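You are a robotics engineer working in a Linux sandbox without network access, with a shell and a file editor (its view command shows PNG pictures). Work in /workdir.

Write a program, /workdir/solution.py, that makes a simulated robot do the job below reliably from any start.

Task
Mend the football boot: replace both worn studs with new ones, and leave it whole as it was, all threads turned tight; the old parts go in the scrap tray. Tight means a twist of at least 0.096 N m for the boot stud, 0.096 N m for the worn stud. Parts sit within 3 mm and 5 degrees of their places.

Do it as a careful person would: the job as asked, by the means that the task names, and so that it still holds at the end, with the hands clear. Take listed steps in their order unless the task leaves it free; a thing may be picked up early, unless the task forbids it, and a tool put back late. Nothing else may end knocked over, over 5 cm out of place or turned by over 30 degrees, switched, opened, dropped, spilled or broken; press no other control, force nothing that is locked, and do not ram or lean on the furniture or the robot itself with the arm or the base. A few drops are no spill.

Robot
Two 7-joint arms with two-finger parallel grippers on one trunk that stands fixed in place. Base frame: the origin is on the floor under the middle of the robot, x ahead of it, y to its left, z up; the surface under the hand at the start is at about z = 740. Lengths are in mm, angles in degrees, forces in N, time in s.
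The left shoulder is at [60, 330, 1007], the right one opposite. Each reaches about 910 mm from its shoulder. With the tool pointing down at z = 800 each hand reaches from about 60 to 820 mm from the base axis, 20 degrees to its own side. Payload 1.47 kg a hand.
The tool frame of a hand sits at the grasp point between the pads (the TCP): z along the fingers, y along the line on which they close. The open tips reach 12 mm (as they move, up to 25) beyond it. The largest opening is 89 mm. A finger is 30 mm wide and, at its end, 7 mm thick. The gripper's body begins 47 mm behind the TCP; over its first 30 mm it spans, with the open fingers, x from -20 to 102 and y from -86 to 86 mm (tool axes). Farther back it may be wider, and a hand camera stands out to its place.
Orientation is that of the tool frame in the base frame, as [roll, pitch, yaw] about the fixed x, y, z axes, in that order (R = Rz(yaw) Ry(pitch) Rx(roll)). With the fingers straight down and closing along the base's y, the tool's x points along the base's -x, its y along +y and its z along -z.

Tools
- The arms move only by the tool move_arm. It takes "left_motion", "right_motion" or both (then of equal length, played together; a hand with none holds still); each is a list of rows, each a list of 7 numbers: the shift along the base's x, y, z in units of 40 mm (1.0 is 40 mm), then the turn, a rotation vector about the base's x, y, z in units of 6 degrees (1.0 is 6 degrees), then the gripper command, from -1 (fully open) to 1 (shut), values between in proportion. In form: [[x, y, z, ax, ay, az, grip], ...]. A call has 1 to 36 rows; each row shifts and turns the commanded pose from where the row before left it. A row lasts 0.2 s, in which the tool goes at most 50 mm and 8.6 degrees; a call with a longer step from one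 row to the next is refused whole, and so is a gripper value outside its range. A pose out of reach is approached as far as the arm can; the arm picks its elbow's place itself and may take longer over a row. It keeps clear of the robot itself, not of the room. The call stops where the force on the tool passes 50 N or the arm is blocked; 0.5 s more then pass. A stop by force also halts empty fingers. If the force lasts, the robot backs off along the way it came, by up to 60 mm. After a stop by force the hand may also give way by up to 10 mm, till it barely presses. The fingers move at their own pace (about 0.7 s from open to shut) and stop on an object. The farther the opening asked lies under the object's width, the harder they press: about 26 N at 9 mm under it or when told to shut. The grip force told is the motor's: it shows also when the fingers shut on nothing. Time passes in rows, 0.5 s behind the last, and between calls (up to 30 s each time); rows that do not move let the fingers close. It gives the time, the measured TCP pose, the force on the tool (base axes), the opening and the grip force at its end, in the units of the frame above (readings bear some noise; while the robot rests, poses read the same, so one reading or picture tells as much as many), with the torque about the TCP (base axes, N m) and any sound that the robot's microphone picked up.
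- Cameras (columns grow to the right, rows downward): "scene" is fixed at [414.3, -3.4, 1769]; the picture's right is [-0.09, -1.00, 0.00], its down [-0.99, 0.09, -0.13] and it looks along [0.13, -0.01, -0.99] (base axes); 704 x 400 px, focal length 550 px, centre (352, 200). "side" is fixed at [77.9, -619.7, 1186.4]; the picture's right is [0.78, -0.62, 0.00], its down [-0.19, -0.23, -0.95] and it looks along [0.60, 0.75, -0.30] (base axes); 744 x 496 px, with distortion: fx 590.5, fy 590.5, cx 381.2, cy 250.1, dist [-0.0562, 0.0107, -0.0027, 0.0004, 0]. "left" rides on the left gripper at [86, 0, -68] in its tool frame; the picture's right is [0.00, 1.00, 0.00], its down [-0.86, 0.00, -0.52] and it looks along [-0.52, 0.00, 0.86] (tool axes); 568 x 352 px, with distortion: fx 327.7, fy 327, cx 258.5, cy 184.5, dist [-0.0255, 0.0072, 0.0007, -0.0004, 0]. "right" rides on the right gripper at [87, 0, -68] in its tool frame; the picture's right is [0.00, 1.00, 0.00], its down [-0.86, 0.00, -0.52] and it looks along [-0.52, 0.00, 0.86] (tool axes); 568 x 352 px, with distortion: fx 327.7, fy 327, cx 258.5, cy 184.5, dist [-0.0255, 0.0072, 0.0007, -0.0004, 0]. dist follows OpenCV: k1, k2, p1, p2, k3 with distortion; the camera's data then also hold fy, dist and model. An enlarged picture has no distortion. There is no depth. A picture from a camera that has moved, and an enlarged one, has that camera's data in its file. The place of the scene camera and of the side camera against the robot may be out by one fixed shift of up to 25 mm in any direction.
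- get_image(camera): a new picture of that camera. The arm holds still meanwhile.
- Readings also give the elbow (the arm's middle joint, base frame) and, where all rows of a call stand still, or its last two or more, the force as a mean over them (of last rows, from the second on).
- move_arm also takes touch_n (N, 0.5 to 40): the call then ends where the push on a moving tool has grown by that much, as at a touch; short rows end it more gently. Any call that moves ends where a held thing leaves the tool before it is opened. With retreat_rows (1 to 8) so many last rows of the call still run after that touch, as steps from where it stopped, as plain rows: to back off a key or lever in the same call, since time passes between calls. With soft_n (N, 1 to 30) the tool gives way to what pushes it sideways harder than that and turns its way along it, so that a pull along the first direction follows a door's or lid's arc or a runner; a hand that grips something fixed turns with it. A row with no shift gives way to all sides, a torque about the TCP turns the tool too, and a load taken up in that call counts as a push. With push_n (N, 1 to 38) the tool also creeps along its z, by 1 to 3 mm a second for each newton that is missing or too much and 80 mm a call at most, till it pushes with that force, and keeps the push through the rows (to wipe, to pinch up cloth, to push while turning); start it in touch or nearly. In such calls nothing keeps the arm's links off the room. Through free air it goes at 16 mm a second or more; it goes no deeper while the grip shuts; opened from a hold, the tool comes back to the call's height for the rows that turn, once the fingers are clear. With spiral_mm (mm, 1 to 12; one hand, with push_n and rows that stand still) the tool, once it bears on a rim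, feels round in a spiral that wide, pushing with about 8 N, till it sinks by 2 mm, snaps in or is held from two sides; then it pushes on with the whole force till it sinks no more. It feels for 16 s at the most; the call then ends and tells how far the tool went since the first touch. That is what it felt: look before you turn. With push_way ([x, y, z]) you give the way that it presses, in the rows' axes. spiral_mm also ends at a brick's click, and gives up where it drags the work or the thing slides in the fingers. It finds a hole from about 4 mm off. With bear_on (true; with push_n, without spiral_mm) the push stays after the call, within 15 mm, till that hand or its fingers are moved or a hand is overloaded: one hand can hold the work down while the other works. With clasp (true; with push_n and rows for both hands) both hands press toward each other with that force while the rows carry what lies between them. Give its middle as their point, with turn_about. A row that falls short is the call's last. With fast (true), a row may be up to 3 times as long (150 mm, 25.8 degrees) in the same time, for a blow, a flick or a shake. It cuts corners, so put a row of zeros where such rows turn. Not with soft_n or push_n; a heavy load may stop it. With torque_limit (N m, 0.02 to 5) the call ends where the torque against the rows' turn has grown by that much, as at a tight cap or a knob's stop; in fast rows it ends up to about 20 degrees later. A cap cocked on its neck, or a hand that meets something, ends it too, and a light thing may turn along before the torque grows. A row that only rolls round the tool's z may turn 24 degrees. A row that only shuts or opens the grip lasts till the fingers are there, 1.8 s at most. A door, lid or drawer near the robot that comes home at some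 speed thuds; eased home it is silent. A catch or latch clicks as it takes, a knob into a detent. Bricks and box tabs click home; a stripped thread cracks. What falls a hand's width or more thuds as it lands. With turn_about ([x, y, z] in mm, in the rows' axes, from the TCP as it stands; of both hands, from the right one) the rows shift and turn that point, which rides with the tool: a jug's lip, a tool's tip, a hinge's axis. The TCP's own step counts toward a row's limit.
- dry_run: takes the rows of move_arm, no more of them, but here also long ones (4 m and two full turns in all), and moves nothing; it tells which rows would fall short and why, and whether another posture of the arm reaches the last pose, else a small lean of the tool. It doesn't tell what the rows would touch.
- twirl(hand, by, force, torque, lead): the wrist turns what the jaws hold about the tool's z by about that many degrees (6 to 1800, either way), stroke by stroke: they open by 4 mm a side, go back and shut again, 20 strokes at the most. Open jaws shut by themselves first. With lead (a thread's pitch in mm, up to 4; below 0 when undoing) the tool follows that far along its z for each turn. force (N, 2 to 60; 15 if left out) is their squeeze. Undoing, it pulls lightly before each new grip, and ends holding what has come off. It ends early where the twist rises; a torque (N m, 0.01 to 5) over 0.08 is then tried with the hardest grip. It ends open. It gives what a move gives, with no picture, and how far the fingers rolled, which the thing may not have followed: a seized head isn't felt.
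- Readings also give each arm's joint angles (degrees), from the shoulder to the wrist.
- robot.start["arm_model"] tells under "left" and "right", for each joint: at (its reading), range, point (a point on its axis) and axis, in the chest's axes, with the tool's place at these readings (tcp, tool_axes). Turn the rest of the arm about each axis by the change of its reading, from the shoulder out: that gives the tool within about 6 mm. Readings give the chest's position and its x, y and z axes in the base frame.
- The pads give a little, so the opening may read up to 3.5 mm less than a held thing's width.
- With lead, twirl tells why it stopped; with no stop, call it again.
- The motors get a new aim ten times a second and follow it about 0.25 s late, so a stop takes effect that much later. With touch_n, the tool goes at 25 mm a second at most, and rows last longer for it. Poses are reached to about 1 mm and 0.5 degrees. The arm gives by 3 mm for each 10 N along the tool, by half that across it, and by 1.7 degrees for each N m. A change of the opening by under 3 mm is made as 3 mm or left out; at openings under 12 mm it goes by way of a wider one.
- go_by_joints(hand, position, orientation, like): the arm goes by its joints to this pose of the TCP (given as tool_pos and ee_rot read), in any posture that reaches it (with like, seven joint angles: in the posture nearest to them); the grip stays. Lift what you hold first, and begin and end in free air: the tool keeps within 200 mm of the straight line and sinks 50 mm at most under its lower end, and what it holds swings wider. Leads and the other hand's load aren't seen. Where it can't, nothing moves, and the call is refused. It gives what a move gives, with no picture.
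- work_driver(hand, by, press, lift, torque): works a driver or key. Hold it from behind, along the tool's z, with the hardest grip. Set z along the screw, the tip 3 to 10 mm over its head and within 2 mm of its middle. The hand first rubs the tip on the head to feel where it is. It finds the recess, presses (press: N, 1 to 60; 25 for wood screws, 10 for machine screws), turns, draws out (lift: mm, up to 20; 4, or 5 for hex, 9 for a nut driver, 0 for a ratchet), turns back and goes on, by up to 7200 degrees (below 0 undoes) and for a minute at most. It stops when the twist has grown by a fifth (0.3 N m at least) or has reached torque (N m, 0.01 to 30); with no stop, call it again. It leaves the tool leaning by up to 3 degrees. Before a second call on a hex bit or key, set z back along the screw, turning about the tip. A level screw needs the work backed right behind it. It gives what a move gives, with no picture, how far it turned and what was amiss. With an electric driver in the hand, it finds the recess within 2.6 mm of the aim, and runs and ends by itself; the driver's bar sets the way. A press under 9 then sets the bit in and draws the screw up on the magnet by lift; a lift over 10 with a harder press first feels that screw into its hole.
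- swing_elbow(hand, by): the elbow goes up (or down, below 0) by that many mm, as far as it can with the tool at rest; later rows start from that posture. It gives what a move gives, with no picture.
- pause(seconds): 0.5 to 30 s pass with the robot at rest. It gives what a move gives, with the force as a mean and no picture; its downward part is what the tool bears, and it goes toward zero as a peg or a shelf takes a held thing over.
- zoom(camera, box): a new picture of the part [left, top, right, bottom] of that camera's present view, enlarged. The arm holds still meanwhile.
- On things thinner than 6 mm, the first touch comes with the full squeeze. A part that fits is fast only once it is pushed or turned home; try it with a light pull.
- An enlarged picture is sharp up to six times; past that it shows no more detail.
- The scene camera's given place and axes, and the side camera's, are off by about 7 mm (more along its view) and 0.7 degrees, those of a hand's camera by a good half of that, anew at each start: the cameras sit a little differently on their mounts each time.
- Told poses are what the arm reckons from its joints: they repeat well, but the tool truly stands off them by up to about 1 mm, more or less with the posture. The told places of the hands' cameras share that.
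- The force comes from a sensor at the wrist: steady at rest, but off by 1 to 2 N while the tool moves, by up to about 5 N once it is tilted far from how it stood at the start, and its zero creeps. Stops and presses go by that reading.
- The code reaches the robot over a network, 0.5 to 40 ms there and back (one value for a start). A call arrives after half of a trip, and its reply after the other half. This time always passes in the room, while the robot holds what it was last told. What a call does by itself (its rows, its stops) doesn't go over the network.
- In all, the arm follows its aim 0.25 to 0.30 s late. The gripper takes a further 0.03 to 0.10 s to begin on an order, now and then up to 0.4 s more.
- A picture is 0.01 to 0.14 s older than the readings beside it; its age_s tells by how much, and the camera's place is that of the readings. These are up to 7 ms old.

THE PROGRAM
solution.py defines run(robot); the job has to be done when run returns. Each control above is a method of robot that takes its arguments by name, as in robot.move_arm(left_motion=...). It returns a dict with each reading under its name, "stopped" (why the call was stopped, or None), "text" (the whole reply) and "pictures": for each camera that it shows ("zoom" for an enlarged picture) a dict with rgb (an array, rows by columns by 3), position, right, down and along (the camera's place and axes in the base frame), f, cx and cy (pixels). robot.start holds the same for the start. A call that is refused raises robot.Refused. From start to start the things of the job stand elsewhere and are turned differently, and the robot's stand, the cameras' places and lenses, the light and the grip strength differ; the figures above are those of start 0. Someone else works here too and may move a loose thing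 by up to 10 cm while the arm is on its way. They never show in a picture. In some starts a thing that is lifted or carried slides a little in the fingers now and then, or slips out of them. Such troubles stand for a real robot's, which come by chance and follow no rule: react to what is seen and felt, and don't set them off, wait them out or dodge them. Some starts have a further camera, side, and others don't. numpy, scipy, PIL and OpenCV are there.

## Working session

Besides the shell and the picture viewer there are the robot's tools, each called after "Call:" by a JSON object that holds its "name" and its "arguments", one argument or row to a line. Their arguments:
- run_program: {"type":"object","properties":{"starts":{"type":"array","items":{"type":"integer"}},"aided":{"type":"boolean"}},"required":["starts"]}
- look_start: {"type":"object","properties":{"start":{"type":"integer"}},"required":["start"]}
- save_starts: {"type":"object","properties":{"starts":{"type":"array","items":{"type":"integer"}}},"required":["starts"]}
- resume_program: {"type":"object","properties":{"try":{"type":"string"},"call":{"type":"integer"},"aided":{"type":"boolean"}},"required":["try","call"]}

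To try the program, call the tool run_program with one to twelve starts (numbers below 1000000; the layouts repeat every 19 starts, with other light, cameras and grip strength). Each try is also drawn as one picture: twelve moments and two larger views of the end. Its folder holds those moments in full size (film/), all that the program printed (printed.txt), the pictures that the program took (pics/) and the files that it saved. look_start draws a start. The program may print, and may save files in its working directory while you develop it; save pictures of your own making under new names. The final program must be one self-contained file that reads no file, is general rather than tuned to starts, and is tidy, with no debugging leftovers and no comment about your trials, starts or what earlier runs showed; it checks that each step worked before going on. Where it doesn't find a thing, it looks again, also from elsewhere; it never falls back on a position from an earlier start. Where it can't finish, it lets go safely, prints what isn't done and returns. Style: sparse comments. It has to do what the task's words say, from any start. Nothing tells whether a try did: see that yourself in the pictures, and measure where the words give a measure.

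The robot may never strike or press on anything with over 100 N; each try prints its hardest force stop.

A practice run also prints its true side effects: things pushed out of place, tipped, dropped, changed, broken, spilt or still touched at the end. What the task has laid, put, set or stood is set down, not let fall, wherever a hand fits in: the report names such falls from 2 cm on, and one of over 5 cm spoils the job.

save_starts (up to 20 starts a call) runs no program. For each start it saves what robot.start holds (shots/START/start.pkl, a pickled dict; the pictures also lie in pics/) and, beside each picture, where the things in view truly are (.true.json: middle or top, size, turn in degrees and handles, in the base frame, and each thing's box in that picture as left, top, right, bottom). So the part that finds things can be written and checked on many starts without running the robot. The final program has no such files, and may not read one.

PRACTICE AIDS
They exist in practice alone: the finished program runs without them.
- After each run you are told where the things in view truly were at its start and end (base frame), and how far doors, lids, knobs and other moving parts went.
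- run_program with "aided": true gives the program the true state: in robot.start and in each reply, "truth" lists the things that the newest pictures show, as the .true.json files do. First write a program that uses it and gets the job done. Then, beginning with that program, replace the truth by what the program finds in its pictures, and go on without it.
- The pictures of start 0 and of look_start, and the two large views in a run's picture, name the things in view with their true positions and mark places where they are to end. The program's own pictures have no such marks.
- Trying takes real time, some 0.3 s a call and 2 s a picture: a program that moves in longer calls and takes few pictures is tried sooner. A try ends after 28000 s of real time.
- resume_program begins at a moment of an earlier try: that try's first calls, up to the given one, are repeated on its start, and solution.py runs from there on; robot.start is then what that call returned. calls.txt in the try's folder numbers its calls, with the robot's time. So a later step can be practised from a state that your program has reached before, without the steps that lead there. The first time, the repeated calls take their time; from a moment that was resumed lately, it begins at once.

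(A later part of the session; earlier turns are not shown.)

```bash
cd /workdir && cat src/p5.py src/p6.py
```

```text
# ---------------------------------------------------------------- arms and hands

class Arm:
    """Kinematics of one arm. Postures keep the third joint at zero, which holds the elbow up and inboard."""

    def __init__(self, model, chest):
        self.rest, self.limits = np.array(model["at"]), np.array(model["range"])
        self.points, self.axes = chest @ model["point"], unit(np.array(model["axis"]) @ chest.R.T)
        self.tool = chest @ Pose(np.array(model["tcp"]), square_up(model["tool_axes"]))

    def outward(self, point):
        return unit(at_height(point - self.points[0], 0))

    def forward(self, joints):
        frame, points, axes = Pose(np.zeros(3), np.eye(3)), [], []
        for point, axis, R in zip(self.points, self.axes, turn(self.axes * (joints - self.rest)[:, None])):
            points.append(frame @ point)
            axes.append(frame.R @ axis)
            frame = frame @ Pose(point - R @ point, R)
        return frame @ self.tool, np.array(points), np.array(axes)

    def solve(self, goal):
        """Joint angles for a tool pose, the limits aside; None if it is out of reach."""
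        outward = self.outward(goal @ [0, 0, -250])
        lean = np.degrees(np.arctan2(goal.axis @ outward, -goal.axis[2]))
        bend = (25, 0, 125, 180, 70) if goal.is_level else (0, 0, 110, 0, max(70 - 1.4 * lean, 25))
        joints = np.array([heading(outward) * np.sign(self.axes[0, 2]), *bend, 0])
        tool, _, axes = self.forward(joints)
        joints[6] = rotvec_of(turn(swing(goal.axis, tool.axis)) @ goal.R @ tool.R.T) @ axes[6]
        misses = [np.inf] * 4
        while len(misses) < 34:
            tool, points, axes = self.forward(joints)
            error = np.r_[goal.p - tool.p, 300 * np.radians(rotvec_of(goal.R @ tool.R.T))]
            misses.append(np.linalg.norm(error))
            if misses[-1] < 0.3:
                return (joints + 180) % 360 - 180
            if misses[-1] > 0.9 * misses[-4]:
                break
            jacobian = np.vstack([np.cross(axes, tool.p - points).T, 300 * axes.T]) * [1, 1, 0, 1, 1, 1, 1]
            step = np.linalg.solve(jacobian.T @ jacobian + 100 * np.eye(7), jacobian.T @ error)
            joints = joints + np.degrees(step) * min(1, 0.4 / np.abs(step).max())
        return None

    def allows(self, joints):
        """Within the limits, and with the wrist bent well away from straight."""
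        return (joints is not None and joints[5] > 12
                and (joints > self.limits[:, 0] + 5).all() and (joints < self.limits[:, 1] - 5).all())

    def within_reach(self, pose, most=12):
        """The pose, leant about the fingertips as little as the arm's length demands; None if that is too much."""
        outward = self.outward(pose.p)
        for lean in range(most + 1):
            leant = pose.turned(np.cross(outward, UP) * lean, pose @ [0, 0, FINGER_TIP])
            if self.solve(leant.moved(outward * 6)) is not None:
                return leant
        return None

    def drawn_back(self, pose, z):
        """The pose drawn back to at least this height, and then set upright."""
        way = UP if pose.is_level else -pose.axis
        raised = pose.moved(way * max(0, z - pose.p[2]) / way[2])
        lean = swing(pose.axis, -UP)
        upright = raised.turned(lean, raised.p).moved(at_height(pose.axis, 0) * -75)
        return self.within_reach(raised), self.within_reach(upright if np.linalg.norm(lean) > 13 else raised)


def square_up(axes):
    return Rotation.from_matrix(np.array(axes, float).T).as_matrix()


def looking_down(x, y, z, yaw):
    """The tool pointing down, with its camera looking toward the given heading."""
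    return Pose(np.array([x, y, z], float), spin(yaw) @ TOOL_DOWN)


class Hand:
    def __init__(self, robot, side):
        start = robot.start
        self.robot, self.side = robot, side
        self.sign = 1 if side == "left" else -1
        self.arm = Arm(start["arm_model"][side], Pose(np.array(start["chest position"]), square_up(start["chest axes"])))
        self.note(start)
        self.aim, self.grip, self.wood = self.pose, -1.0, 0.0
        self.held = self.taken_at = None
        self.lens = start["pictures"][side]
        camera = Pose(np.array(self.lens["position"]), square_up([self.lens[k] for k in ("right", "down", "along")]))
        self.mount = self.pose.inverse @ camera

    def note(self, reply):
        rot = Rotation.from_euler("xyz", reply[f"{self.side}_ee_rot"], degrees=True)
        self.pose = Pose(np.array(reply[f"{self.side}_tool_pos"], float), rot.as_matrix())
        self.joints = np.array(reply[f"{self.side}_joint angles"], float)
        self.gap = reply[f"{self.side}_finger_gap"]
        self.rolled = reply.get("fingers rolled", 0)

    def call(self, control, **arguments):
        """Run a control of the robot; returns why it stopped early, or an empty string."""
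        try:
            reply = getattr(self.robot, control)(**arguments)
        except self.robot.Refused as refusal:
            self.aim = self.pose
            raise Setback(f"{control} was refused: {refusal}") from None
        self.note(reply)
        stopped = reply["stopped"] or ""
        if stopped or control == "twirl" or distance(self.aim.p, self.pose.p) > 1.5 or self.aim.angle_to(self.pose) > 1:
            self.aim = self.pose
        if self.held and self.gap < 9:
            self.held = None
            self.open_to(30)
            raise Setback(f"a stud slipped from the {self.side} hand")
        return stopped

    def play(self, row, count=1, **options):
        rows = [[*map(float, row), float(self.grip)]] * count
        return self.call("move_arm", **{f"{self.side}_motion": rows}, **options)

    def move(self, goal, speed=120, **options):
        """Go straight to a pose; returns why the move stopped early, or an empty string."""
        shift, twist = goal.p - self.aim.p, rotvec_of(goal.R @ self.aim.R.T)
        count = int(np.ceil(max(np.linalg.norm(shift) / (speed * 0.2), np.linalg.norm(twist) / 6, 1)))
        for done in range(0, count, 36):
            rows = min(36, count - done)
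            self.aim = self.aim.turned(twist * rows / count, self.aim.p).moved(shift * rows / count)
            stopped = self.play(np.r_[shift / 40, twist / 6] / count, rows, **options)
            if stopped:
                return stopped
        return ""

    def go(self, goal, speed=120, **options):
        if distance(goal.p, self.aim.p) > 0.8 or goal.angle_to(self.aim) > 0.4:
            stopped = self.move(goal, speed, **options)
            if stopped or distance(goal.p, self.pose.p) > 8:
                raise Setback(f"the {self.side} hand did not arrive: {stopped or 'it fell short'}")

    def open_to(self, gap):
        self.held, self.grip = None, max(-1, 1 - 2 * gap / FULL_GAP)
        self.play(np.zeros(6))

    def shut(self):
        self.grip = 1
        self.play(np.zeros(6))

    def outline(self):
        points = hand_points(self.gap)
        return np.vstack([points, self.held.pose @ self.held.shape.points[::4]]) if self.held else points

    def room(self, joints, points, boxes):
        """The clearance of the hand and the wrist in a posture."""
        tool, centres, _ = self.arm.forward(joints)
        return min(clearance(tool @ points, boxes), clearance(centres[5], boxes) - 50)

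    def route(self, goal, boxes):
        """A free way to the goal: straight moves out, postures to cross by, and straight moves in."""
        points = self.outline()
        for z, (back, up) in itertools.product((TABLE_Z + 90, SOLE_Z + 110, SOLE_Z + 170),
                                               ((0, 0), (0, 50), (110, 0), (110, 70))):
            out, back_in = (self.arm.drawn_back(pose, max(z, SOLE_Z + 110) if pose.is_level else z)
                            for pose in (self.pose, goal))
            if not all(out + back_in):
                continue
            stops = [(pose, self.arm.solve(pose)) for pose in (out[1], back_in[1])]
            stops[0][1][6] += 360 * round((self.joints[6] - stops[0][1][6]) / 360) * (not self.pose.is_level)
            needed = min(15, min(clearance(pose @ points, boxes) for pose in out + back_in) - 1)
            if back or up:
                halfway = self.arm.forward((stops[0][1] + stops[1][1]) / 2)[0]
                halfway = halfway.moved(UP * up - self.arm.outward(halfway.p) * back)
                stops.insert(1, (halfway, self.arm.solve(halfway)))
            if (needed > 3 and all(self.arm.allows(joints) for _, joints in stops[1:])
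                    and all(self.is_free(a, b, points, boxes, needed) for (_, a), (_, b) in zip(stops, stops[1:]))):
                return out, stops[1:], back_in[0]
        raise Setback(f"the {self.side} hand has no free way")

    def is_free(self, a, b, points, boxes, needed):
        path = np.linspace(a, b, int(np.abs(b - a)[:6].max() / 2 + abs(b - a)[6] / 8) + 3)
        track = np.array([self.arm.forward(q)[0].p for q in path])
        swerve = np.linalg.norm(track - np.linspace(track[0], track[-1], len(track)), axis=1).max()
        return (swerve < 170 and track[:, 2].min() > min(track[0, 2], track[-1, 2]) - 35
                and all(self.room(q, points, boxes) > needed for q in path))

    def travel(self, goal, scene):
        if distance(goal.p, self.pose.p) < (110 if goal.is_level else 15) and goal.angle_to(self.pose) < 20:
            return self.go(goal)
        out, stops, above = self.route(goal, scene.obstacles())
        for pose in out:
            self.go(pose)
        for pose, joints in stops:
            self.aim = pose
            stopped = self.call("go_by_joints", hand=self.side, position=pose.p.tolist(), like=joints.tolist(),
                                orientation=Rotation.from_matrix(pose.R).as_euler("xyz", degrees=True).tolist())
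            if stopped:
                raise Setback(f"the {self.side} hand did not arrive: {stopped}")
        self.go(above)
        self.go(goal, 80)

    def snap(self, point=None, size=0):
        """A view from the hand's camera: all of it, or enlarged so that it spans size around a point."""
        camera = self.pose @ self.mount
        middle = half = np.array(self.lens["rgb"].shape[1::-1]) / 2
        if point is not None:
            wide = View(self.lens, camera)
            half = middle * np.clip(size / 2 * wide.scale_at(point) / middle[1], 1 / 6, 1)
            middle = np.clip(wide.project(point), half, 2 * middle - half)
        box = [int(round(v)) for v in (*(middle - half), *(middle + half))]
        view = View(self.robot.zoom(camera=self.side, box=box)["pictures"]["zoom"], camera, self.wood)
        for side in (-1, 1):
            view.hide(self.pose @ ((FINGER + [0, self.gap / 2, 0]) * [1, side, 1]))
        return view

    def look_at_grip(self):
        """Measure how the stud sits between the fingers."""
        view = self.snap(self.pose @ self.held.middle, 50)
        view.camera = self.mount
        stances = [self.held.pose.turned([0, tilt, 0], self.held.middle) for tilt in (0, -12, 12)]
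        pose, match = max((refine([view], self.held.shape, guess.moved([x, 0, z]), (1.2, 0.3, 1.2), (1.5, 4, 1.5))
                           for guess in stances for x, z in ((0, 0), (-3, 0), (3, 0), (0, 3))), key=lambda fit: fit[1])
        if match > 0.3:
            self.held.pose = pose


# ---------------------------------------------------------------- choosing grasps

@dataclass
class Grasp:
    tool: Pose
    gap: float
    cost: float
    fits: bool = False


def is_workable(hand, pose, points, boxes, needed):
    if pose is None or clearance(pose @ points, boxes) < needed:
        return False
    joints = hand.arm.solve(pose)
    return hand.arm.allows(joints) and hand.room(joints, points, boxes) >= needed


def standoff(hand, tool, lift=35):
    return hand.arm.within_reach(tool.moved(-tool.axis * lift))


def socket_lookout(hand, tool):
    """A pose from which the camera sees the socket past the fingertips."""
    return hand.arm.within_reach(tool.moved(UP * 32 - at_height(tool.axis, 0) * 85))


def plan_insertion(hand, scene, grip, socket, spare=0.7):
    """The cost and tool pose for standing a stud, held at grip, on the mouth of a socket; None if there is no way."""
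    if (grip.R.T @ [1, 0, 0])[2] < -0.45:
        return None
    mouth = socket + UP * SHANK
    boxes, points = scene.obstacles(without=mouth + UP * 4), hand_points(17, 30)
    sideways = np.cross(hand.arm.outward(mouth), UP)
    options = []
    for tilt, roll in itertools.product((0, -3, 3, -6, 6), range(0, 360, 15)):
        tool = Pose(mouth, spin(roll)).turned(sideways * tilt, socket) @ grip.inverse
        aslant = angle_between(at_height(tool.axis, 0), hand.arm.outward(mouth))
        # A level tool points past the arm's plane, so that the wrist rolls up over it as it swings level.
        joints = hand.arm.solve(tool) if 17 < aslant < 50 or not tool.is_level else None
        if hand.arm.allows(joints):
            strain = abs(aslant - 28) / 30 if tool.is_level else abs(joints[4]) / 60 + abs(joints[6]) / 300
            options.append((0.4 * abs(tilt) + strain + min(tool.angle_to(hand.pose), 60) / 60, tool))
    for cost, tool in sorted(options, key=lambda option: option[0]):
        if (is_workable(hand, tool, points, boxes, spare) and is_workable(hand, tool.moved(UP * 8), points, boxes, 5)
                and hand.arm.solve(tool.moved(hand.arm.outward(mouth) * 8 + UP * 12)) is not None
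                and is_workable(hand, socket_lookout(hand, tool), points, boxes, 8)):
            return cost, tool
    return None


def closing_lines(stud):
    """Ways to close on a stud: the line, the point to close on, the width there and an extra cost."""
    axis = stud.pose.axis
    if abs(axis[2]) > 0.8:
        # The fingers settle best on a stud where its corners show.
        return [(unit(at_height(stud.pose.R @ spin(a)[:, 0], 0)), stud.middle, 19.6 if a % 60 else 17, 2 * bool(a % 60))
                for a in range(0, 360, 15)]
    across = unit(np.cross(UP, axis))
    return [option for side in (-1, 1) for option in ((across * side, stud.middle, 19.6, 0),
                                                      (np.cross(across, UP) * side, stud.pose @ (UP * 6), 24, 4))]


def grasp_options(hand, stud, floor):
    deepest, least = (4.5, 2) if stud.pose.axis[2] > 0.8 else (7, 3)
    for (closing, centre, width, extra), lean, offset in itertools.product(
            closing_lines(stud), (0, -3, 3, -6, 6, -9, 9, -12, 12, -18, 18, -26, 26, -36, 36, -48, 48),
            (0, -4, 4, -7, 7, -9, 9, -10, 10, -11, 11)):
        down = turn(closing * lean) @ -UP
        R = np.column_stack([np.cross(closing, down), closing, down])
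        dip = FINGER_HALF * abs(R[2, 0]) + offset * R[2, 0]
        depth = min(deepest, (centre[2] - floor - 1.1 - dip) / -down[2])
        if depth >= least:
            tool = Pose(centre - R @ [offset, 0, FINGER_TIP - depth], R)
            cost = extra + abs(lean) / 15 + 0.3 * (deepest - depth) + 0.1 * abs(offset)
            cost += min(tool.angle_to(hand.pose), 120) / 120
            yield Grasp(tool, width + 12, cost)
            yield Grasp(tool, width + 6, cost + 1)


def plan_grasp(hand, scene, stud, socket=None):
    """The best grasp on a stud; if a socket is given, grasps from which it can be set in there are preferred."""
    boxes, best, insertions = scene.obstacles(without=stud.middle), None, {}
    for grasp in sorted(grasp_options(hand, stud, scene.floor_under(stud.middle)), key=lambda option: option.cost):
        if best and grasp.cost > best.cost:
            break
        grip = grasp.tool.inverse @ stud.pose
        points = hand_points(grasp.gap - 6, grasp.gap)
        pad = grip.inverse @ (FINGER[FINGER[:, 2] > 10] * [1, 0, 1])
        overhang = -pad[:, 2].min()
        may_fit = socket is not None and overhang < 2.4 and abs(grip.axis[1]) < 0.3
        if socket is not None and not may_fit and best and grasp.cost + 10 > best.cost:
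            continue
        if not (is_workable(hand, grasp.tool, points, boxes, 0.8)
                and hand.arm.solve(grasp.tool.moved(hand.arm.outward(grasp.tool.p) * 6)) is not None
                and all(is_workable(hand, standoff(hand, grasp.tool, lift), points, boxes, 1.5)
                        for lift in (6, 35, 80, 130))):
            continue
        grasp.cost += 0.6 * max(0, 5 - clearance(grasp.tool.moved(-grasp.tool.axis * 5) @ points, boxes))
        if may_fit:
            key = tuple(np.round(np.r_[grip.p / 2, grip.axis * 20]))
            if key not in insertions:
                insertions[key] = plan_insertion(hand, scene, grip, socket, spare=2)
            grasp.fits = insertions[key] is not None
        if socket is not None:
            grasp.cost += insertions[key][0] if grasp.fits else 10
        if best is None or grasp.cost < best.cost:
            best = grasp
    return best


def plan_turning_grasp(hand, scene, stud):
    """A grasp along the axis of a stud on the boot, as nearly upright as the arm can make it."""
    boxes, options = scene.obstacles(without=stud.middle), []
    for angle in range(0, 360, 60):
        upright = looking_down(*stud.pose.p + UP * (FINGER_TIP + 2.2), heading(stud.pose.R[:, 0]) + 90 + angle)
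        tool = hand.arm.within_reach(upright, 5)
        if tool and all(is_workable(hand, pose, hand_points(30), boxes, 0.3) for pose in (tool, standoff(hand, tool))):
            options.append(Grasp(tool, 29, round(tool.angle_to(upright)) + min(tool.angle_to(hand.pose), 120) / 150))
    return min(options, key=lambda grasp: grasp.cost, default=None)


def plan_set_down(hand, scene, spots, floor):
    """A tool pose that rests the held stud on one of the spots, leaning as it did when it was taken."""
    stud = hand.taken_at @ hand.held.pose
    lowest = (hand.taken_at @ hand.outline())[:, 2].min()
    boxes, points, options = scene.obstacles(), hand_points(hand.gap, hand.gap + 12), []
    for (rank, spot), yaw in itertools.product(enumerate(spots), range(0, 360, 20)):
        tool = hand.taken_at.turned(UP * yaw, stud.p).moved(at_height(spot - stud.p, floor - lowest))
        away = 1 - (spin(yaw) @ stud.axis)[1] * hand.sign
        options.append((rank + 0.8 * away + tool.angle_to(hand.pose) / 360, tool))
    for _, tool in sorted(options, key=lambda option: option[0]):
        if all(is_workable(hand, standoff(hand, tool, lift), points, boxes, 10) for lift in (16, 40, 90, 150)):
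            return hand.arm.within_reach(tool)
    return None
```

```bash
cd /workdir && cat src/p7.py
```

```text
# ---------------------------------------------------------------- the job

# Places to look from, for the left hand (x, y, z, heading of the view); the right hand's are mirrored.
LOOKOUTS = [(450, 170, 1100, 0), (620, 270, 1000, -90), (580, 170, 1050, 180), (560, 230, 1050, 60),
            (640, 120, 1050, -60)]
PARKED = (470, 290, 1090, 20)
TIGHT = 0.2
GOOD_MATCH = 0.45


class Job:
    def __init__(self, robot):
        self.hands = self.left, self.right = Hand(robot, "left"), Hand(robot, "right")
        self.scene = Scene()
        self.sockets, self.tight, self.scrapped = [], set(), []

    def visit(self, hand, x, y, z, yaw):
        hand.travel(looking_down(x, y * hand.sign, z, yaw * hand.sign), self.scene)

    def make_way_for(self, hand):
        self.visit(self.left if hand is self.right else self.right, *PARKED)

    def nearest_first(self, point):
        return sorted(self.hands, key=lambda hand: distance(hand.arm.points[0], point))

    # ------------------------------------------------------------ looking

    def calibrate(self, hand):
        """Find how the camera really sits on the hand, from its fingers seen against the bare table."""
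        for x, y, yaw in ((385, 180, -90), (400, 100, -90), (450, 200, 180)):
            hand.open_to(FULL_GAP)
            self.visit(hand, x, y, TABLE_Z + 90, yaw)
            view = hand.snap(hand.pose @ [0, 0, 12], 85)
            view.camera = hand.mount
            mount, contrast = fit_mount(view)
            if contrast > 0.45:
                hand.mount = mount
                return hand.open_to(30)
        raise Setback(f"the {hand.side} camera does not see its fingers")

    def survey(self):
        """Locate the boot, the tray, the block and the card."""
        views, scene = [], self.scene
        for lookout in LOOKOUTS:
            for hand in self.hands:
                self.visit(hand, *lookout)
                view = hand.snap()
                if not np.any(hand.wood):
                    hand.wood = view.wood = np.median(log_colour(view.rgb[:120]).reshape(-1, 3), 0)
                views.append(view)
                if len(views) > 2:
                    self.visit(hand, *PARKED)
            boot = find_outline(views, green, SOLE_OUTLINE, SOLE_Z, range(0, 360, 6), 1.0)
            tray = find_tray(views)
            if boot and tray:
                break
        else:
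            raise Setback("the boot or the scrap tray is not to be seen")
        scene.boot, scene.tray, scene.loose = boot, tray, []
        scene.card = find_card(views, boot)
        scene.block = find_outline(views, orange, rectangle(BLOCK_HALF + 3), TABLE_Z + 9, range(0, 180, 6), 0.3)
        if scene.block:
            self.look_at_block(self.nearest_first(scene.block.p)[0])

    def look_at_block(self, hand):
        near = at_height(self.scene.block.p, BLOCK_Z - 6)
        stances = [(spin(yaw), 0) for yaw in range(0, 180, 3)]
        pose, match = search(hand.snap(near, 170), BLOCK, near, stances, 30, (0.05, 0.05, 1.5))
        if match > GOOD_MATCH:
            self.scene.block = Pose(at_height(pose.p, 0), pose.R)

    def views_of_sole(self):
        """Bring one hand after the other to places from which the whole sole is seen."""
        x, y, _ = self.scene.boot.p
        for (back, aside, yaw), hand in itertools.product(((35, 70, 0), (30, 130, -35)), self.hands):
            self.make_way_for(hand)
            hand.travel(hand.arm.within_reach(looking_down(x - back, y + aside * hand.sign, SOLE_Z + 170,
                                                           yaw * hand.sign), 25), self.scene)
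            yield hand

    def find_worn_sockets(self):
        for hand in self.views_of_sole():
            view = hand.snap(at_height(self.scene.boot.p, SOLE_Z), 220)
            shares = [share_of(view, brown, self.scene.socket(k) + UP * 8, 5) for k in range(len(SOCKETS))]
            order = np.argsort(shares)
            if shares[order[-2]] > max(0.3, 2 * shares[order[-3]]):
                self.sockets = sorted(order[-2:], key=lambda k: -self.scene.socket(k)[0])
                return
        raise Setback("two worn studs are not to be seen")

    def look_at_socket(self, hand, k):
        """The stud that stands in a socket, or None if it is empty."""
        socket = self.scene.socket(k)
        view = hand.snap(socket + UP * 8, 60)
        shape = WORN_STUD if share_of(view, brown, socket + UP * 9, 9) > 0.3 else NEW_STUD
        pose, match = search(view, shape, socket + UP * 8, upright_stances(SEAT_Z, SEAT_Z + 2.4, SEAT_Z + SHANK), 12)
        _, emptiness = find_mouth(view, socket)
        if max(match, emptiness) < GOOD_MATCH:
            raise Setback("a socket is not where it was")
        return Stud(shape, pose) if match > emptiness else None

    def inspect_sockets(self):
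        fitted = {k: Stud(NEW_STUD, Pose(self.scene.socket(k), np.eye(3))) for k in range(len(SOCKETS))}
        self.scene.fitted = fitted
        for hand in self.views_of_sole():
            with suppress(Setback):
                return fitted.update({k: self.look_at_socket(hand, k) for k in self.sockets if k not in self.tight})
        raise Setback("the sockets are not to be seen")

    def identify(self, hand, shape, places, radius=12):
        """The stud that lies at one of the (point, floor) places, all on one line of sight; or None."""
        view = hand.snap(places[0][0], 60)
        fits = [search(view, shape, point, resting_stances(shape, floor), radius) for point, floor in places]
        pose, match = max(fits, key=lambda fit: fit[1])
        stud = Stud(shape, pose)
        is_brown = share_of(view, brown, stud.middle) > 0.5 and share_of(view, silver, stud.middle, 9) < 0.05
        return stud if match > GOOD_MATCH and is_brown == (shape is WORN_STUD) else None

    def find_loose(self, shape, wanted):
        """Loose studs of a kind, looked for from one place after another until enough are seen."""
        hands, found = self.hands if shape is WORN_STUD else self.hands[::-1], []
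        for (turn_no, lookout), hand in itertools.product(enumerate(LOOKOUTS), hands):
            if turn_no:
                self.make_way_for(hand)
            self.visit(hand, *lookout)
            view, tried = hand.snap(), 0
            for pixel in find_specks(view, brown if shape is WORN_STUD else silver, TABLE_Z + 9):
                places = [(point, floor) for point, floor in self.scene.resting_places(view, pixel)
                          if distance(point[:2], self.scene.boot.p[:2]) < 480 and not self.is_scrapped(point)]
                if places and tried < 6:
                    tried += 1
                    stud = self.identify(hand, shape, places)
                    if stud and all(distance(stud.middle, other.middle) > 12 for other in self.scene.loose):
                        self.scene.loose.append(stud)
                        found.append(stud)
                if len(found) >= wanted:
                    return found
            if turn_no and found:
                return found
        raise Setback(f"a {'worn' if shape is WORN_STUD else 'new'} stud is not to be found")

    def is_scrapped(self, point):
        return self.scene.in_tray(point) and any(distance((self.scene.tray @ spot)[:2], point[:2]) < 20
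                                                 for spot in self.scrapped)

    # ------------------------------------------------------------ handling

    def approach(self, hand, stud, plan, look):
        """Put the open fingers around a stud, looking at it again from just above."""
        self.make_way_for(hand)
        seen = False
        for _ in range(5):
            grasp = plan()
            if grasp is None:
                raise Setback("there is no room to grasp the stud")
            above = standoff(hand, grasp.tool)
            hand.open_to(grasp.gap)
            if seen and distance(above.p, hand.pose.p) < 12 and above.angle_to(hand.pose) < 12:
                hand.go(standoff(hand, grasp.tool, 22), 40)
                stopped = hand.move(grasp.tool, 20, touch_n=6)
                if stopped and distance(hand.pose.p, grasp.tool.p) > 2.5:
                    hand.move(above, 60)
                    raise Setback("the fingers met something on the way down")
                return
            hand.travel(above, self.scene)
            again = look()
            if again is None:
                raise Setback("the stud is no longer where it was")
            stud.pose, seen = again.pose, True
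        raise Setback("the stud looks different from every side")

    def close_on(self, hand, stud):
        hand.shut()
        if not 13 < hand.gap < 26:
            raise Setback(f"the fingers closed to {hand.gap:.0f} mm, not on a stud")
        grip = hand.pose.inverse @ stud.pose
        hand.held = Stud(stud.shape, grip.moved([0, -(grip @ (UP * HEX_HEIGHT / 2))[1], 0]))
        hand.taken_at = hand.pose
        self.scene.loose = [other for other in self.scene.loose if other is not stud]
        self.scene.fitted = {k: None if other is stud else other for k, other in self.scene.fitted.items()}

    def lift(self, hand):
        if hand.move(hand.pose.moved(UP * 10), 15, touch_n=14):
            raise Setback("the stud does not come up")
        hand.go(standoff(hand, hand.pose, 25), 60)
        hand.look_at_grip()

    def look_again(self, hand, stud):
        floors = {self.scene.floor_under(stud.middle + [x, y, 20]) for x in (-12, 0, 12) for y in (-12, 0, 12)}
        sight = stud.middle - (hand.pose @ hand.mount).p
        places = [(stud.middle + sight * (floor + 9 - stud.middle[2]) / sight[2], floor) for floor in floors]
        return self.identify(hand, stud.shape, places, 20)

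    def pick_loose(self, hand, stud, socket=None):
        self.approach(hand, stud, lambda: plan_grasp(hand, self.scene, stud, socket), lambda: self.look_again(hand, stud))
        self.close_on(hand, stud)
        self.lift(hand)

    def set_down(self, hand, tool):
        hand.travel(standoff(hand, tool, 30), self.scene)
        hand.look_at_grip()
        hand.go(tool.moved(UP * 10), 40, touch_n=6)
        if not hand.move(tool.moved(UP * -8), 10, touch_n=4):
            raise Setback("the stud found nothing to rest on")
        stud = Stud(hand.held.shape, hand.pose @ hand.held.pose)
        self.release(hand)
        return stud

    def release(self, hand):
        hand.open_to(hand.gap + 13)
        hand.go(hand.arm.within_reach(hand.pose.moved(UP * 30)), 50)

    def put_on_table(self, hand):
        """Lay the held stud on bare table where both hands can get at it."""
        spots = [np.array([x, y * hand.sign, TABLE_Z]) for x in (450, 410, 490) for y in (60, 0, 120, -60, 180)]
        obstacles = self.scene.obstacles()[1:]
        tool = plan_set_down(hand, self.scene, [s for s in spots if clearance(s + UP * 10, obstacles) > 60], TABLE_Z)
        if tool is None:
            raise Setback("there is no free place on the table")
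        self.set_down(hand, tool)

    def tray_pose(self, hand):
        spots = [np.array([x, 0, TRAY_FLOOR_Z]) for x in (-22, 22, 0)]
        free = [self.scene.tray @ s for s in spots if all(distance(s[:2], taken[:2]) > 25 for taken in self.scrapped)]
        return plan_set_down(hand, self.scene, free, TRAY_FLOOR_Z)

    def scrap(self, hand):
        """Set the held stud down in the tray, or else where the other hand can take it over."""
        for _ in range(4):
            tool = self.tray_pose(hand)
            if tool is None:
                return self.put_on_table(hand)
            hand.travel(standoff(hand, tool, 110), self.scene)
            tray = find_tray([hand.snap()])
            if tray and distance(tray.p, self.scene.tray.p) < 10:
                stud = self.set_down(hand, tool)
                self.scrapped.append(self.scene.tray.inverse @ stud.middle)
                return None
            if tray is None:
                self.visit(hand, *LOOKOUTS[0])
                tray = find_tray([hand.snap()])
            self.scene.tray = tray or self.scene.tray
        raise Setback("the tray is not where it was")

    def insert(self, hand, k):
        """Stand the held stud in the mouth of a socket and let go of it."""
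        socket, seen = self.scene.socket(k), False
        for _ in range(6):
            plan = plan_insertion(hand, self.scene, hand.held.pose, socket)
            if plan is None:
                return self.put_on_table(hand)
            tool = plan[1]
            lookout = socket_lookout(hand, tool)
            if seen and distance(lookout.p, hand.pose.p) < 35 and lookout.angle_to(hand.pose) < 16:
                hand.go(tool.moved(UP * 12), 50)
                hand.move(tool.moved(UP * -4), 8, touch_n=3)
                felt = hand.play(np.zeros(6), 2, push_n=4, spiral_mm=4, push_way=[0, 0, -1])
                if "held from two sides" in felt:
                    return self.release(hand)
                hand.go(hand.pose.moved(UP * 12), 30)
            hand.travel(lookout, self.scene)
            hand.look_at_grip()
            (socket, match), seen = find_mouth(hand.snap(socket, 70), socket), True
            if match < GOOD_MATCH:
                raise Setback("the empty socket is not where it was")
        raise Setback("the stud does not find its socket")

    def reach_for_turning(self, k):
        stud = self.scene.fitted[k]
        plans = [(plan_turning_grasp(hand, self.scene, stud), hand) for hand in self.hands]
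        plans = [(max(int(grasp.cost), 2), hand) for grasp, hand in plans if grasp]
        if not plans:
            raise Setback("neither hand reaches the stud from above")
        hand = min(plans, key=lambda plan: plan[0])[1]
        self.approach(hand, stud, lambda: plan_turning_grasp(hand, self.scene, stud),
                      lambda: self.look_at_socket(hand, k))
        return hand, stud

    def twirl(self, hand, direction, **options):
        """Turn until the twirl reports an end, but no farther than the thread is long."""
        start, advance = hand.aim, 0
        for _ in range(8):
            stopped = hand.call("twirl", hand=hand.side, by=direction * 1080, lead=direction * PITCH, **options)
            hand.grip = 1 - 2 * hand.gap / FULL_GAP
            advance += hand.rolled / 360 * PITCH
            if stopped or abs(advance) > SHANK + 1:
                break
            centred = hand.pose.turned(swing(hand.pose.axis, start.axis), hand.pose.p)
            hand.go(Pose(start.p - UP * advance, centred.R), 20)
        return stopped

    def unscrew(self, k):
        hand, stud = self.reach_for_turning(k)
        grip = hand.pose.inverse @ stud.pose
        stopped = self.twirl(hand, -1)
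        if "come off" not in stopped:
            raise Setback(f"the stud did not come off: {stopped}")
        stud.pose = hand.pose @ grip
        self.close_on(hand, stud)
        self.lift(hand)
        return hand

    def tighten(self, k):
        hand, _ = self.reach_for_turning(k)
        stopped = self.twirl(hand, 1, torque=TIGHT)
        hand.open_to(32)
        hand.go(standoff(hand, hand.pose), 60)
        if "torque asked for" not in stopped:
            raise Setback(f"the stud did not come tight: {stopped}")
        stud = self.scene.fitted[k] = self.look_at_socket(hand, k)
        if stud is None:
            raise Setback("the tightened stud is not to be seen")
        if stud.pose.p[2] > SEAT_Z + 2.5:
            return self.insert(self.unscrew(k), k)
        self.tight.add(k)

    def move_over(self, source, target):
        """Take a stud that stands loose in one socket to another."""
        stud, socket = self.scene.fitted[source], self.scene.socket(target)
        plans = [(plan_grasp(hand, self.scene, stud, socket), hand) for hand in self.hands]
        plans = [(grasp.cost, hand) for grasp, hand in plans if grasp and grasp.fits]
        if not plans:
            raise Setback("neither hand reaches both sockets")
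        hand = min(plans, key=lambda plan: plan[0])[1]
        self.approach(hand, stud, lambda: plan_grasp(hand, self.scene, stud, socket),
                      lambda: self.look_at_socket(hand, source))
        self.close_on(hand, stud)
        self.lift(hand)
        self.insert(hand, target)

    def fetch_new(self, empty):
        options = []
        for stud, (rank, k) in itertools.product(self.find_loose(NEW_STUD, len(empty)), enumerate(empty)):
            for hand in self.hands:
                grasp = plan_grasp(hand, self.scene, stud, self.scene.socket(k))
                if grasp:
                    options.append((grasp.cost + 3 * rank, hand, stud, k))
        if not options:
            raise Setback("neither hand can grasp a new stud")
        _, hand, stud, k = min(options, key=lambda option: option[0])
        self.pick_loose(hand, stud, self.scene.socket(k))
        self.insert(hand, k)

    def fetch_worn(self):
        stud = self.find_loose(WORN_STUD, 1)[0]
        if self.scene.in_tray(stud.middle):
            return self.scrapped.append(self.scene.tray.inverse @ stud.middle)
        for hand in self.nearest_first(self.scene.tray.p):
            if plan_grasp(hand, self.scene, stud):
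                self.pick_loose(hand, stud)
                return self.scrap(hand)
        raise Setback("neither hand can grasp the worn stud")

    # ------------------------------------------------------------ the order of work

    def next_step(self):
        """Do the next thing that the scene calls for."""
        fitted = self.scene.fitted
        worn = [k for k in self.sockets if fitted[k] and fitted[k].shape is WORN_STUD]
        empty = [k for k in self.sockets if not fitted[k]]
        slack = [k for k in self.sockets if fitted[k] and k not in self.tight]
        if len(worn) + len(self.scrapped) < len(self.sockets):
            self.fetch_worn()
        elif worn:
            self.scrap(self.unscrew(worn[-1]))
        elif slack and self.sockets[0] in empty:
            self.move_over(slack[0], self.sockets[0])
        elif slack:
            self.tighten(slack[0])
        else:
            self.fetch_new(empty)

    def let_go(self):
        """Empty both hands without dropping anything."""
        for hand in self.hands:
            if hand.held and clearance(hand.pose @ hand.held.middle, self.scene.fixtures()) > 16:
                self.put_on_table(hand)
            elif hand.grip > 0.45:
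                hand.open_to(max(hand.gap, 17) + 12)

    def left_to_do(self):
        return 2 - len(self.scrapped), 2 - len(self.tight)

    def work(self):
        self.survey()
        for hand in self.hands:
            self.calibrate(hand)
        self.survey()
        self.find_worn_sockets()
        setbacks = 0
        while any(self.left_to_do()) and setbacks < 12:
            try:
                self.let_go()
                self.survey()
                self.inspect_sockets()
                self.next_step()
            except Setback as setback:
                print(f"Setback: {setback}")
                setbacks += 1


def find_mouth(view, near):
    pose, match = search(view, SOCKET, near, [(np.eye(3), SEAT_Z)], 16, (0.1, 0.1, 0.1))
    return pose.p, match


def run(robot):
    job = Job(robot)
    try:
        job.work()
        job.let_go()
        for hand in job.hands:
            job.visit(hand, *PARKED)
    except Setback as setback:
        print(f"Stopped: {setback}")
    to_scrap, to_fit = job.left_to_do()
    print(f"Not done: {to_scrap} worn studs to scrap, {to_fit} new studs to fit." if to_scrap or to_fit else
          "Both studs are replaced and tight; the worn ones lie in the tray.")
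```

```bash
cd /workdir && cat src/dev.py lg.sh sub.py mont.py tc.py x1.py; ls runs; nproc; free -g
```

```text
# ======== DEV LOGGING (not in final) ========
import pickle as _pk, time as _time, functools as _ft
_LOG=open('log.txt','w',buffering=1); _N=[0]; _CALLS=[0]; _T=[0.0]; _JOB=[None]
def _log(*a): print('[%d t%.0f]'%(_CALLS[0],_T[0]),*a,file=_LOG)
def _fp(P): return 'None' if P is None else '(%.1f %.1f %.1f|tilt %.1f hd %.0f x %.0f)'%(*P.p,angle_between(P.axis,UP),heading(P.axis),heading(P.R[:,0]))
class _Proxy:
    def __init__(s,r): s._r=r; s.start=r.start; s.Refused=r.Refused
    def __getattr__(s,n):
        f=getattr(s._r,n)
        def g(**k):
            _CALLS[0]+=1
            try: r=f(**k)
            except s.Refused as e: _log('REFUSED',n,k,e); raise
            if 't' in r:
                _T[0]=r['t']; h=k.get('hand') or ('left' if 'left_motion' in k else 'right')
                hand=[x for x in _JOB[0].hands if x.side==h][0]
                extra=[l for l in r['text'].split('\n') if not l.startswith(('t:','left_','right_','chest ','left joints','right joints','stopped','stops so'))]
                o={a:b for a,b in k.items() if a not in('hand','left_motion','right_motion','position','orientation','like','push_way')}
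                dq=np.round(np.array(r[h+'_joint angles'])-k['like']).astype(int).tolist() if 'like' in k else ''
                _log('   ',n[:5],h[0],r[h+'_tool_pos'],'e',np.round(r[h+'_tool_pos']-hand.aim.p,1).tolist(),'g',r[h+'_finger_gap'],'F',r[h+'_contact_force'],'q',np.round(r[h+'_joint angles']).astype(int).tolist(),dq,o or '',r['stopped'] or '',' / '.join(extra))
            return r
        return g
def _trace(cls,names):
    for n in names:
        def mk(f,n=n):
            @_ft.wraps(f)
            def g(self,*a,**k):
                _log('>',n,*[x.side if isinstance(x,Hand) else _fp(x.pose) if isinstance(x,Stud) else x for x in a if isinstance(x,(Hand,Stud,int,np.integer))])
                try: return f(self,*a,**k)
                except Setback as e: _log('! SETBACK in',n,e); raise
            return g
        setattr(cls,n,mk(getattr(cls,n)))
_trace(Job,'calibrate find_loose pick_loose set_down put_on_table scrap insert unscrew tighten move_over fetch_new fetch_worn next_step'.split())
def _save(view,shape,pose,tag,match):
    im=view.rgb.copy(); pts,_=shape.visible(pose.inverse@view.camera.p)
    for u in view.project(pose@pts): cv2.circle(im,tuple((u*16).astype(int).tolist()),14,(255,0,255),-1,cv2.LINE_AA,4)
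    _N[0]+=1; name='o%03d_%s'%(_N[0],tag); cv2.putText(im,'%.2f'%match,(5,340),0,.7,(255,255,0),2); cv2.imwrite(name+'.jpg',im[...,::-1]); return name
_search=search
def search(view,shape,near,stances,*a):
    pose,m=_search(view,shape,near,stances,*a); tag='new' if shape is NEW_STUD else 'worn' if shape is WORN_STUD else 'block' if shape is BLOCK else 'socket'
    name=_save(view,shape,pose,tag,m); _log('  search',name,_fp(pose),'m %.2f'%m,'near',np.round(near,1).tolist())
    _pk.dump((cv2.imencode('.png',view.rgb)[1],view.camera.p,view.camera.R,view.f,view.centre,view.wood,near,stances,a,pose.p,pose.R),open(name+'.pkl','wb'))
    return pose,m
_snap=Hand.snap
def _snap2(self,*a): self._last=_snap(self,*a); return self._last
Hand.snap=_snap2
_lag=Hand.look_at_grip
def _lag2(self):
    before=self.held.pose; r=_lag(self); v=self._last
    m=refine([v],self.held.shape,self.held.pose,(.01,)*3,(.01,)*3)[1]; name=_save(v,self.held.shape,self.held.pose,'grip',m)
    _log('  grip',name,_fp(before),'->',_fp(self.held.pose),'m %.2f'%m)
    _pk.dump((cv2.imencode('.png',v.rgb)[1],v.camera.p,v.camera.R,v.f,v.centre,v.wood,before.p,before.R,self.gap,self.held.shape is WORN_STUD),open(name+'.pkl','wb')); return r
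Hand.look_at_grip=_lag2
_fm=fit_mount
def fit_mount(view):
    m,q=_fm(view); _log('  mount',m.p.round(1),'q %.2f'%q); return m,q
_sv=Job.survey
def _sv2(self):
    _sv(self); s=self.scene; _log('= survey',*['%s %s'%(n,p and '%.0f %.0f %.0f'%(*p.p[:2],heading(p.R[:,0]))) for n,p in (('boot',s.boot),('tray',s.tray),('block',s.block),('card',s.card))])
Job.survey=_sv2
_pg=plan_grasp
def plan_grasp(hand,scene,stud,socket=None):
    t=_time.time(); g=_pg(hand,scene,stud,socket)
    _log('  plan',hand.side,None if g is None else '%s gap %.0f cost %.1f fits %s grip %s'%(_fp(g.tool),g.gap,g.cost,g.fits,_fp(g.tool.inverse@stud.pose)),'%.1fs'%(_time.time()-t)); return g
_init=Job.__init__
def _init2(self,robot): _JOB[0]=self; _init(self,robot)
Job.__init__=_init2
_run=run
def run(robot):
    t=_time.time()
    try: _run(_Proxy(robot))
    finally: _log('real %.0f cpu %.0f'%(_time.time()-t,_time.process_time()))
#!/bin/sh
# lg.sh run from to [width]  : log lines between call numbers
awk -v a=$2 -v b=$3 '{n=substr($1,2)+0; if(n>=a&&n<=b) print}' runs/$1/log.txt | sed 's/  */ /g; s/stopped in row \([0-9]*\) ([a-z ]*)/STOP\1/; s/the force on the tool changed by as much as was asked.*/touch/; s/\.0\([],]\)/\1/g; s/, /,/g' | cut -c1-${4:-210}
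def sub(f,*pairs):
    f='/workdir/src/'+f+'.py'; p=open(f).read()
    for a,b in pairs:
        assert p.count(a)==1,(f,a,p.count(a))
        p=p.replace(a,b)
    open(f,'w').write(p)
import sys,glob
from PIL import Image,ImageDraw
def mont(files,cols=3,out='v/a.png',scale=1.0):
    ims=[Image.open(f).convert('RGB') for f in files]
    ims=[i.resize((int(i.width*scale),int(i.height*scale)),Image.LANCZOS) for i in ims]
    w=max(i.width for i in ims);h=max(i.height for i in ims)
    M=Image.new('RGB',(w*min(cols,len(ims)),h*((len(ims)+cols-1)//cols)))
    for k,i in enumerate(ims):
        ImageDraw.Draw(i).text((4,2),'/'.join(files[k].split('/')[-2:]),fill=(255,0,255))
        M.paste(i,(k%cols*w,k//cols*h))
    M.save(out)
if __name__=='__main__':
    mont(sys.argv[3:],int(sys.argv[1]),scale=float(sys.argv[2]))
import json,glob,sys
exec(open('final.py').read())
from ld import save,load,SS
from PIL import Image
def rv(f):
    j=json.load(open(f[:-4]+'.json')); j['rgb']=np.array(Image.open(f).convert('RGB'))
    v=View(j,Pose(np.array(j['position'],float),square_up([j[k] for k in('right','down','along')])))
    v.wood=np.median(log_colour(v.rgb[:120]).reshape(-1,3),0); return v
def orth(v,im,z=740):
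    xs,ys=np.arange(1080,450,-2.),np.arange(420,-420,-2.)
    return sample(im,v.project(np.stack(np.broadcast_arrays(xs[:,None],ys[None],z),-1)))
if __name__=='__main__':
  ims=[]
  for d in ('013_start2','013_start15','013_start11'):
    for f in sorted(glob.glob(f'runs/{d}/pics/*zoom.png'))[:2]:
        v=rv(f); ims+=[orth(v,v.rgb).astype('u1'),((orth(v,paper(*v.tint))+1)*127).astype('u1')]
  save('a',ims,4,.75)

def run(robot):
    job=Job(_Proxy(robot)); job.survey(); h=job.right; sc=job.scene; sc.card=None
    job.visit(job.left,*PARKED); h.open_to(19)
    socket=sc.boot@[*SOCKETS[0],SEAT_Z]
    out=h.arm.outward(socket)
    for dyaw,theta in ((0,90),(0,98),(-15,95),(15,95)):
        way=spin(dyaw)@out
        stage=looking_down(*(socket-way*160)[:2],1010,heading(way)+180)
        h.travel(stage,sc)
        level=Pose(socket-way*85+UP*55,turn(np.cross(way,UP)*theta)@stage.R)
        _log('goal',_fp(level),np.round(h.arm.solve(level)))
        for f in (.33,.66,1):
            h.move(Pose(stage.p+(level.p-stage.p)*f,turn(np.cross(way,UP)*theta*f)@stage.R))
        low=level.moved(way*45-UP*32)
        _log('goal',_fp(low),np.round(h.arm.solve(low)))
        h.move(low,50,touch_n=8); _log(_fp(h.pose),'wrist',h.arm.forward(h.joints)[1][[3,5]].round())
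        job.left.snap()
        h.move(level); h.move(stage)
    print('ok')
002_start0
003_start0
004_start0
005_start0
006_start0
007_start0
008_start0
008_start4
008_start5
009_start0
010_start0
010_start1
010_start11
010_start15
010_start17
010_start18
010_start2
010_start3
010_start4
010_start5
010_start8
010_start9
011_start18
012_start0
012_start2
013_start0
013_start11
013_start15
013_start2
014_start11
014_start15
015_start0
015_start11
015_start15
015_start18
015_start4
015_start8
2
               total        used        free      shared  buff/cache   available
Mem:               3           0           3           0           0           3
Swap:              0           0           0
```

View /workdir/start0/pics/000_side.png

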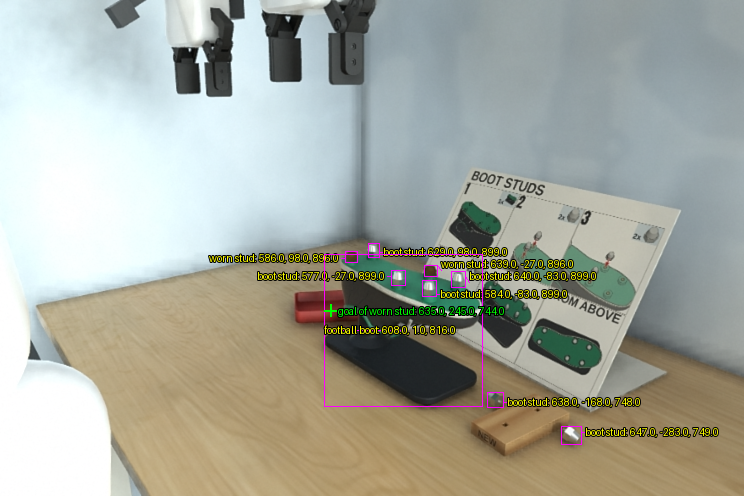

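View /workdir/start0/pics/000_scene.png

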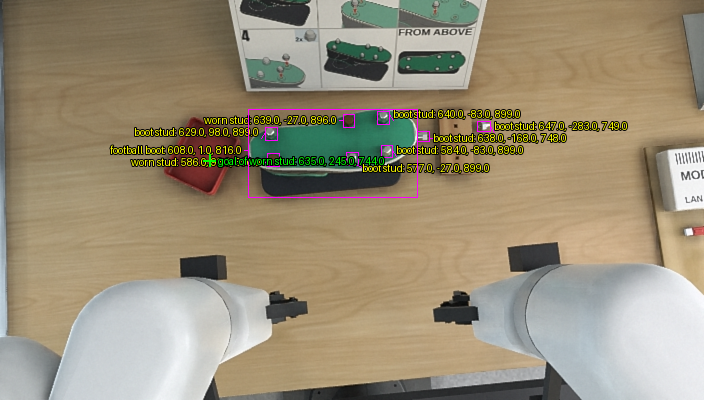

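```bash
cd /workdir && for s in 0 8 11 15 18 4; do echo == $s; grep -n -E "^\S+ \S+ (> (insert|tighten|move_over|fetch_new|put_on)|! SETBACK in next)" runs/015_start$s/log.txt | cut -d: -f2- | cut -c1-110 | head -14; done; ls shots | head -30; cat runs/015_start15/calls.txt | head -5
```

```text
== 0
[112 t463] > fetch_new
[129 t523] > insert right 0
[136 t536] ! SETBACK in next_step the empty socket is not where it was
[136 t536] > put_on_table right
[156 t570] > fetch_new
[175 t628] > insert right 0
[181 t638] ! SETBACK in next_step the empty socket is not where it was
[181 t638] > put_on_table right
[204 t673] > fetch_new
[221 t717] > insert right 0
[227 t726] ! SETBACK in next_step the empty socket is not where it was
[227 t726] > put_on_table right
[247 t756] > fetch_new
[264 t803] > insert right 0
== 8
[102 t456] > fetch_new
[118 t506] > insert right 0
[125 t519] ! SETBACK in next_step the empty socket is not where it was
[125 t519] > put_on_table right
[144 t547] > fetch_new
[163 t627] > insert right 3
[182 t658] > tighten 3
[203 t828] > fetch_new
[220 t856] > insert right 0
[226 t865] ! SETBACK in next_step the empty socket is not where it was
[226 t865] > put_on_table right
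[245 t895] > fetch_new
[261 t924] > insert right 0
[267 t934] ! SETBACK in next_step the empty socket is not where it was
== 11
[83 t447] > put_on_table right
[138 t514] > fetch_new
[162 t572] > insert right 3
[162 t572] > put_on_table right
[183 t605] > fetch_new
[199 t642] > insert left 0
[205 t652] ! SETBACK in next_step the empty socket is not where it was
[205 t652] > put_on_table left
[226 t686] > fetch_new
[243 t716] > insert left 0
[249 t726] ! SETBACK in next_step the empty socket is not where it was
[249 t726] > put_on_table left
[269 t756] > fetch_new
[286 t790] > insert left 0
== 15
[106 t456] > fetch_new
[122 t516] > insert right 0
[147 t602] ! SETBACK in next_step the right hand did not arrive: it fell short
== 18
[85 t449] > put_on_table right
[141 t518] > fetch_new
[157 t576] > insert right 0
[164 t586] ! SETBACK in next_step the empty socket is not where it was
[164 t586] > put_on_table right
[183 t619] > fetch_new
[200 t663] > insert left 0
[206 t673] ! SETBACK in next_step the empty socket is not where it was
[206 t673] > put_on_table left
[225 t702] > fetch_new
[241 t740] > insert right 0
[247 t750] ! SETBACK in next_step the empty socket is not where it was
[247 t750] > put_on_table right
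[266 t779] > fetch_new
== 4
[121 t536] > fetch_new
[138 t602] > insert right 3
[147 t628] ! SETBACK in next_step the right hand did not arrive: it fell short
[167 t665] > tighten 3
[195 t853] > fetch_new
[212 t880] > insert right 0
[212 t880] > put_on_table right
[236 t933] > fetch_new
[252 t962] > insert right 0
[258 t971] ! SETBACK in next_step the empty socket is not where it was
[258 t971] > put_on_table right
[276 t1016] > fetch_new
[294 t1049] > insert left 0
[294 t1049] > put_on_table left
0
1
10
11
12
13
14
15
16
17
18
2
3
4
5
6
7
8
9
1 1.6 s go_by_joints
2 1.6 s zoom
3 3.1 s go_by_joints
4 3.1 s zoom
5 3.8 s zoom
```

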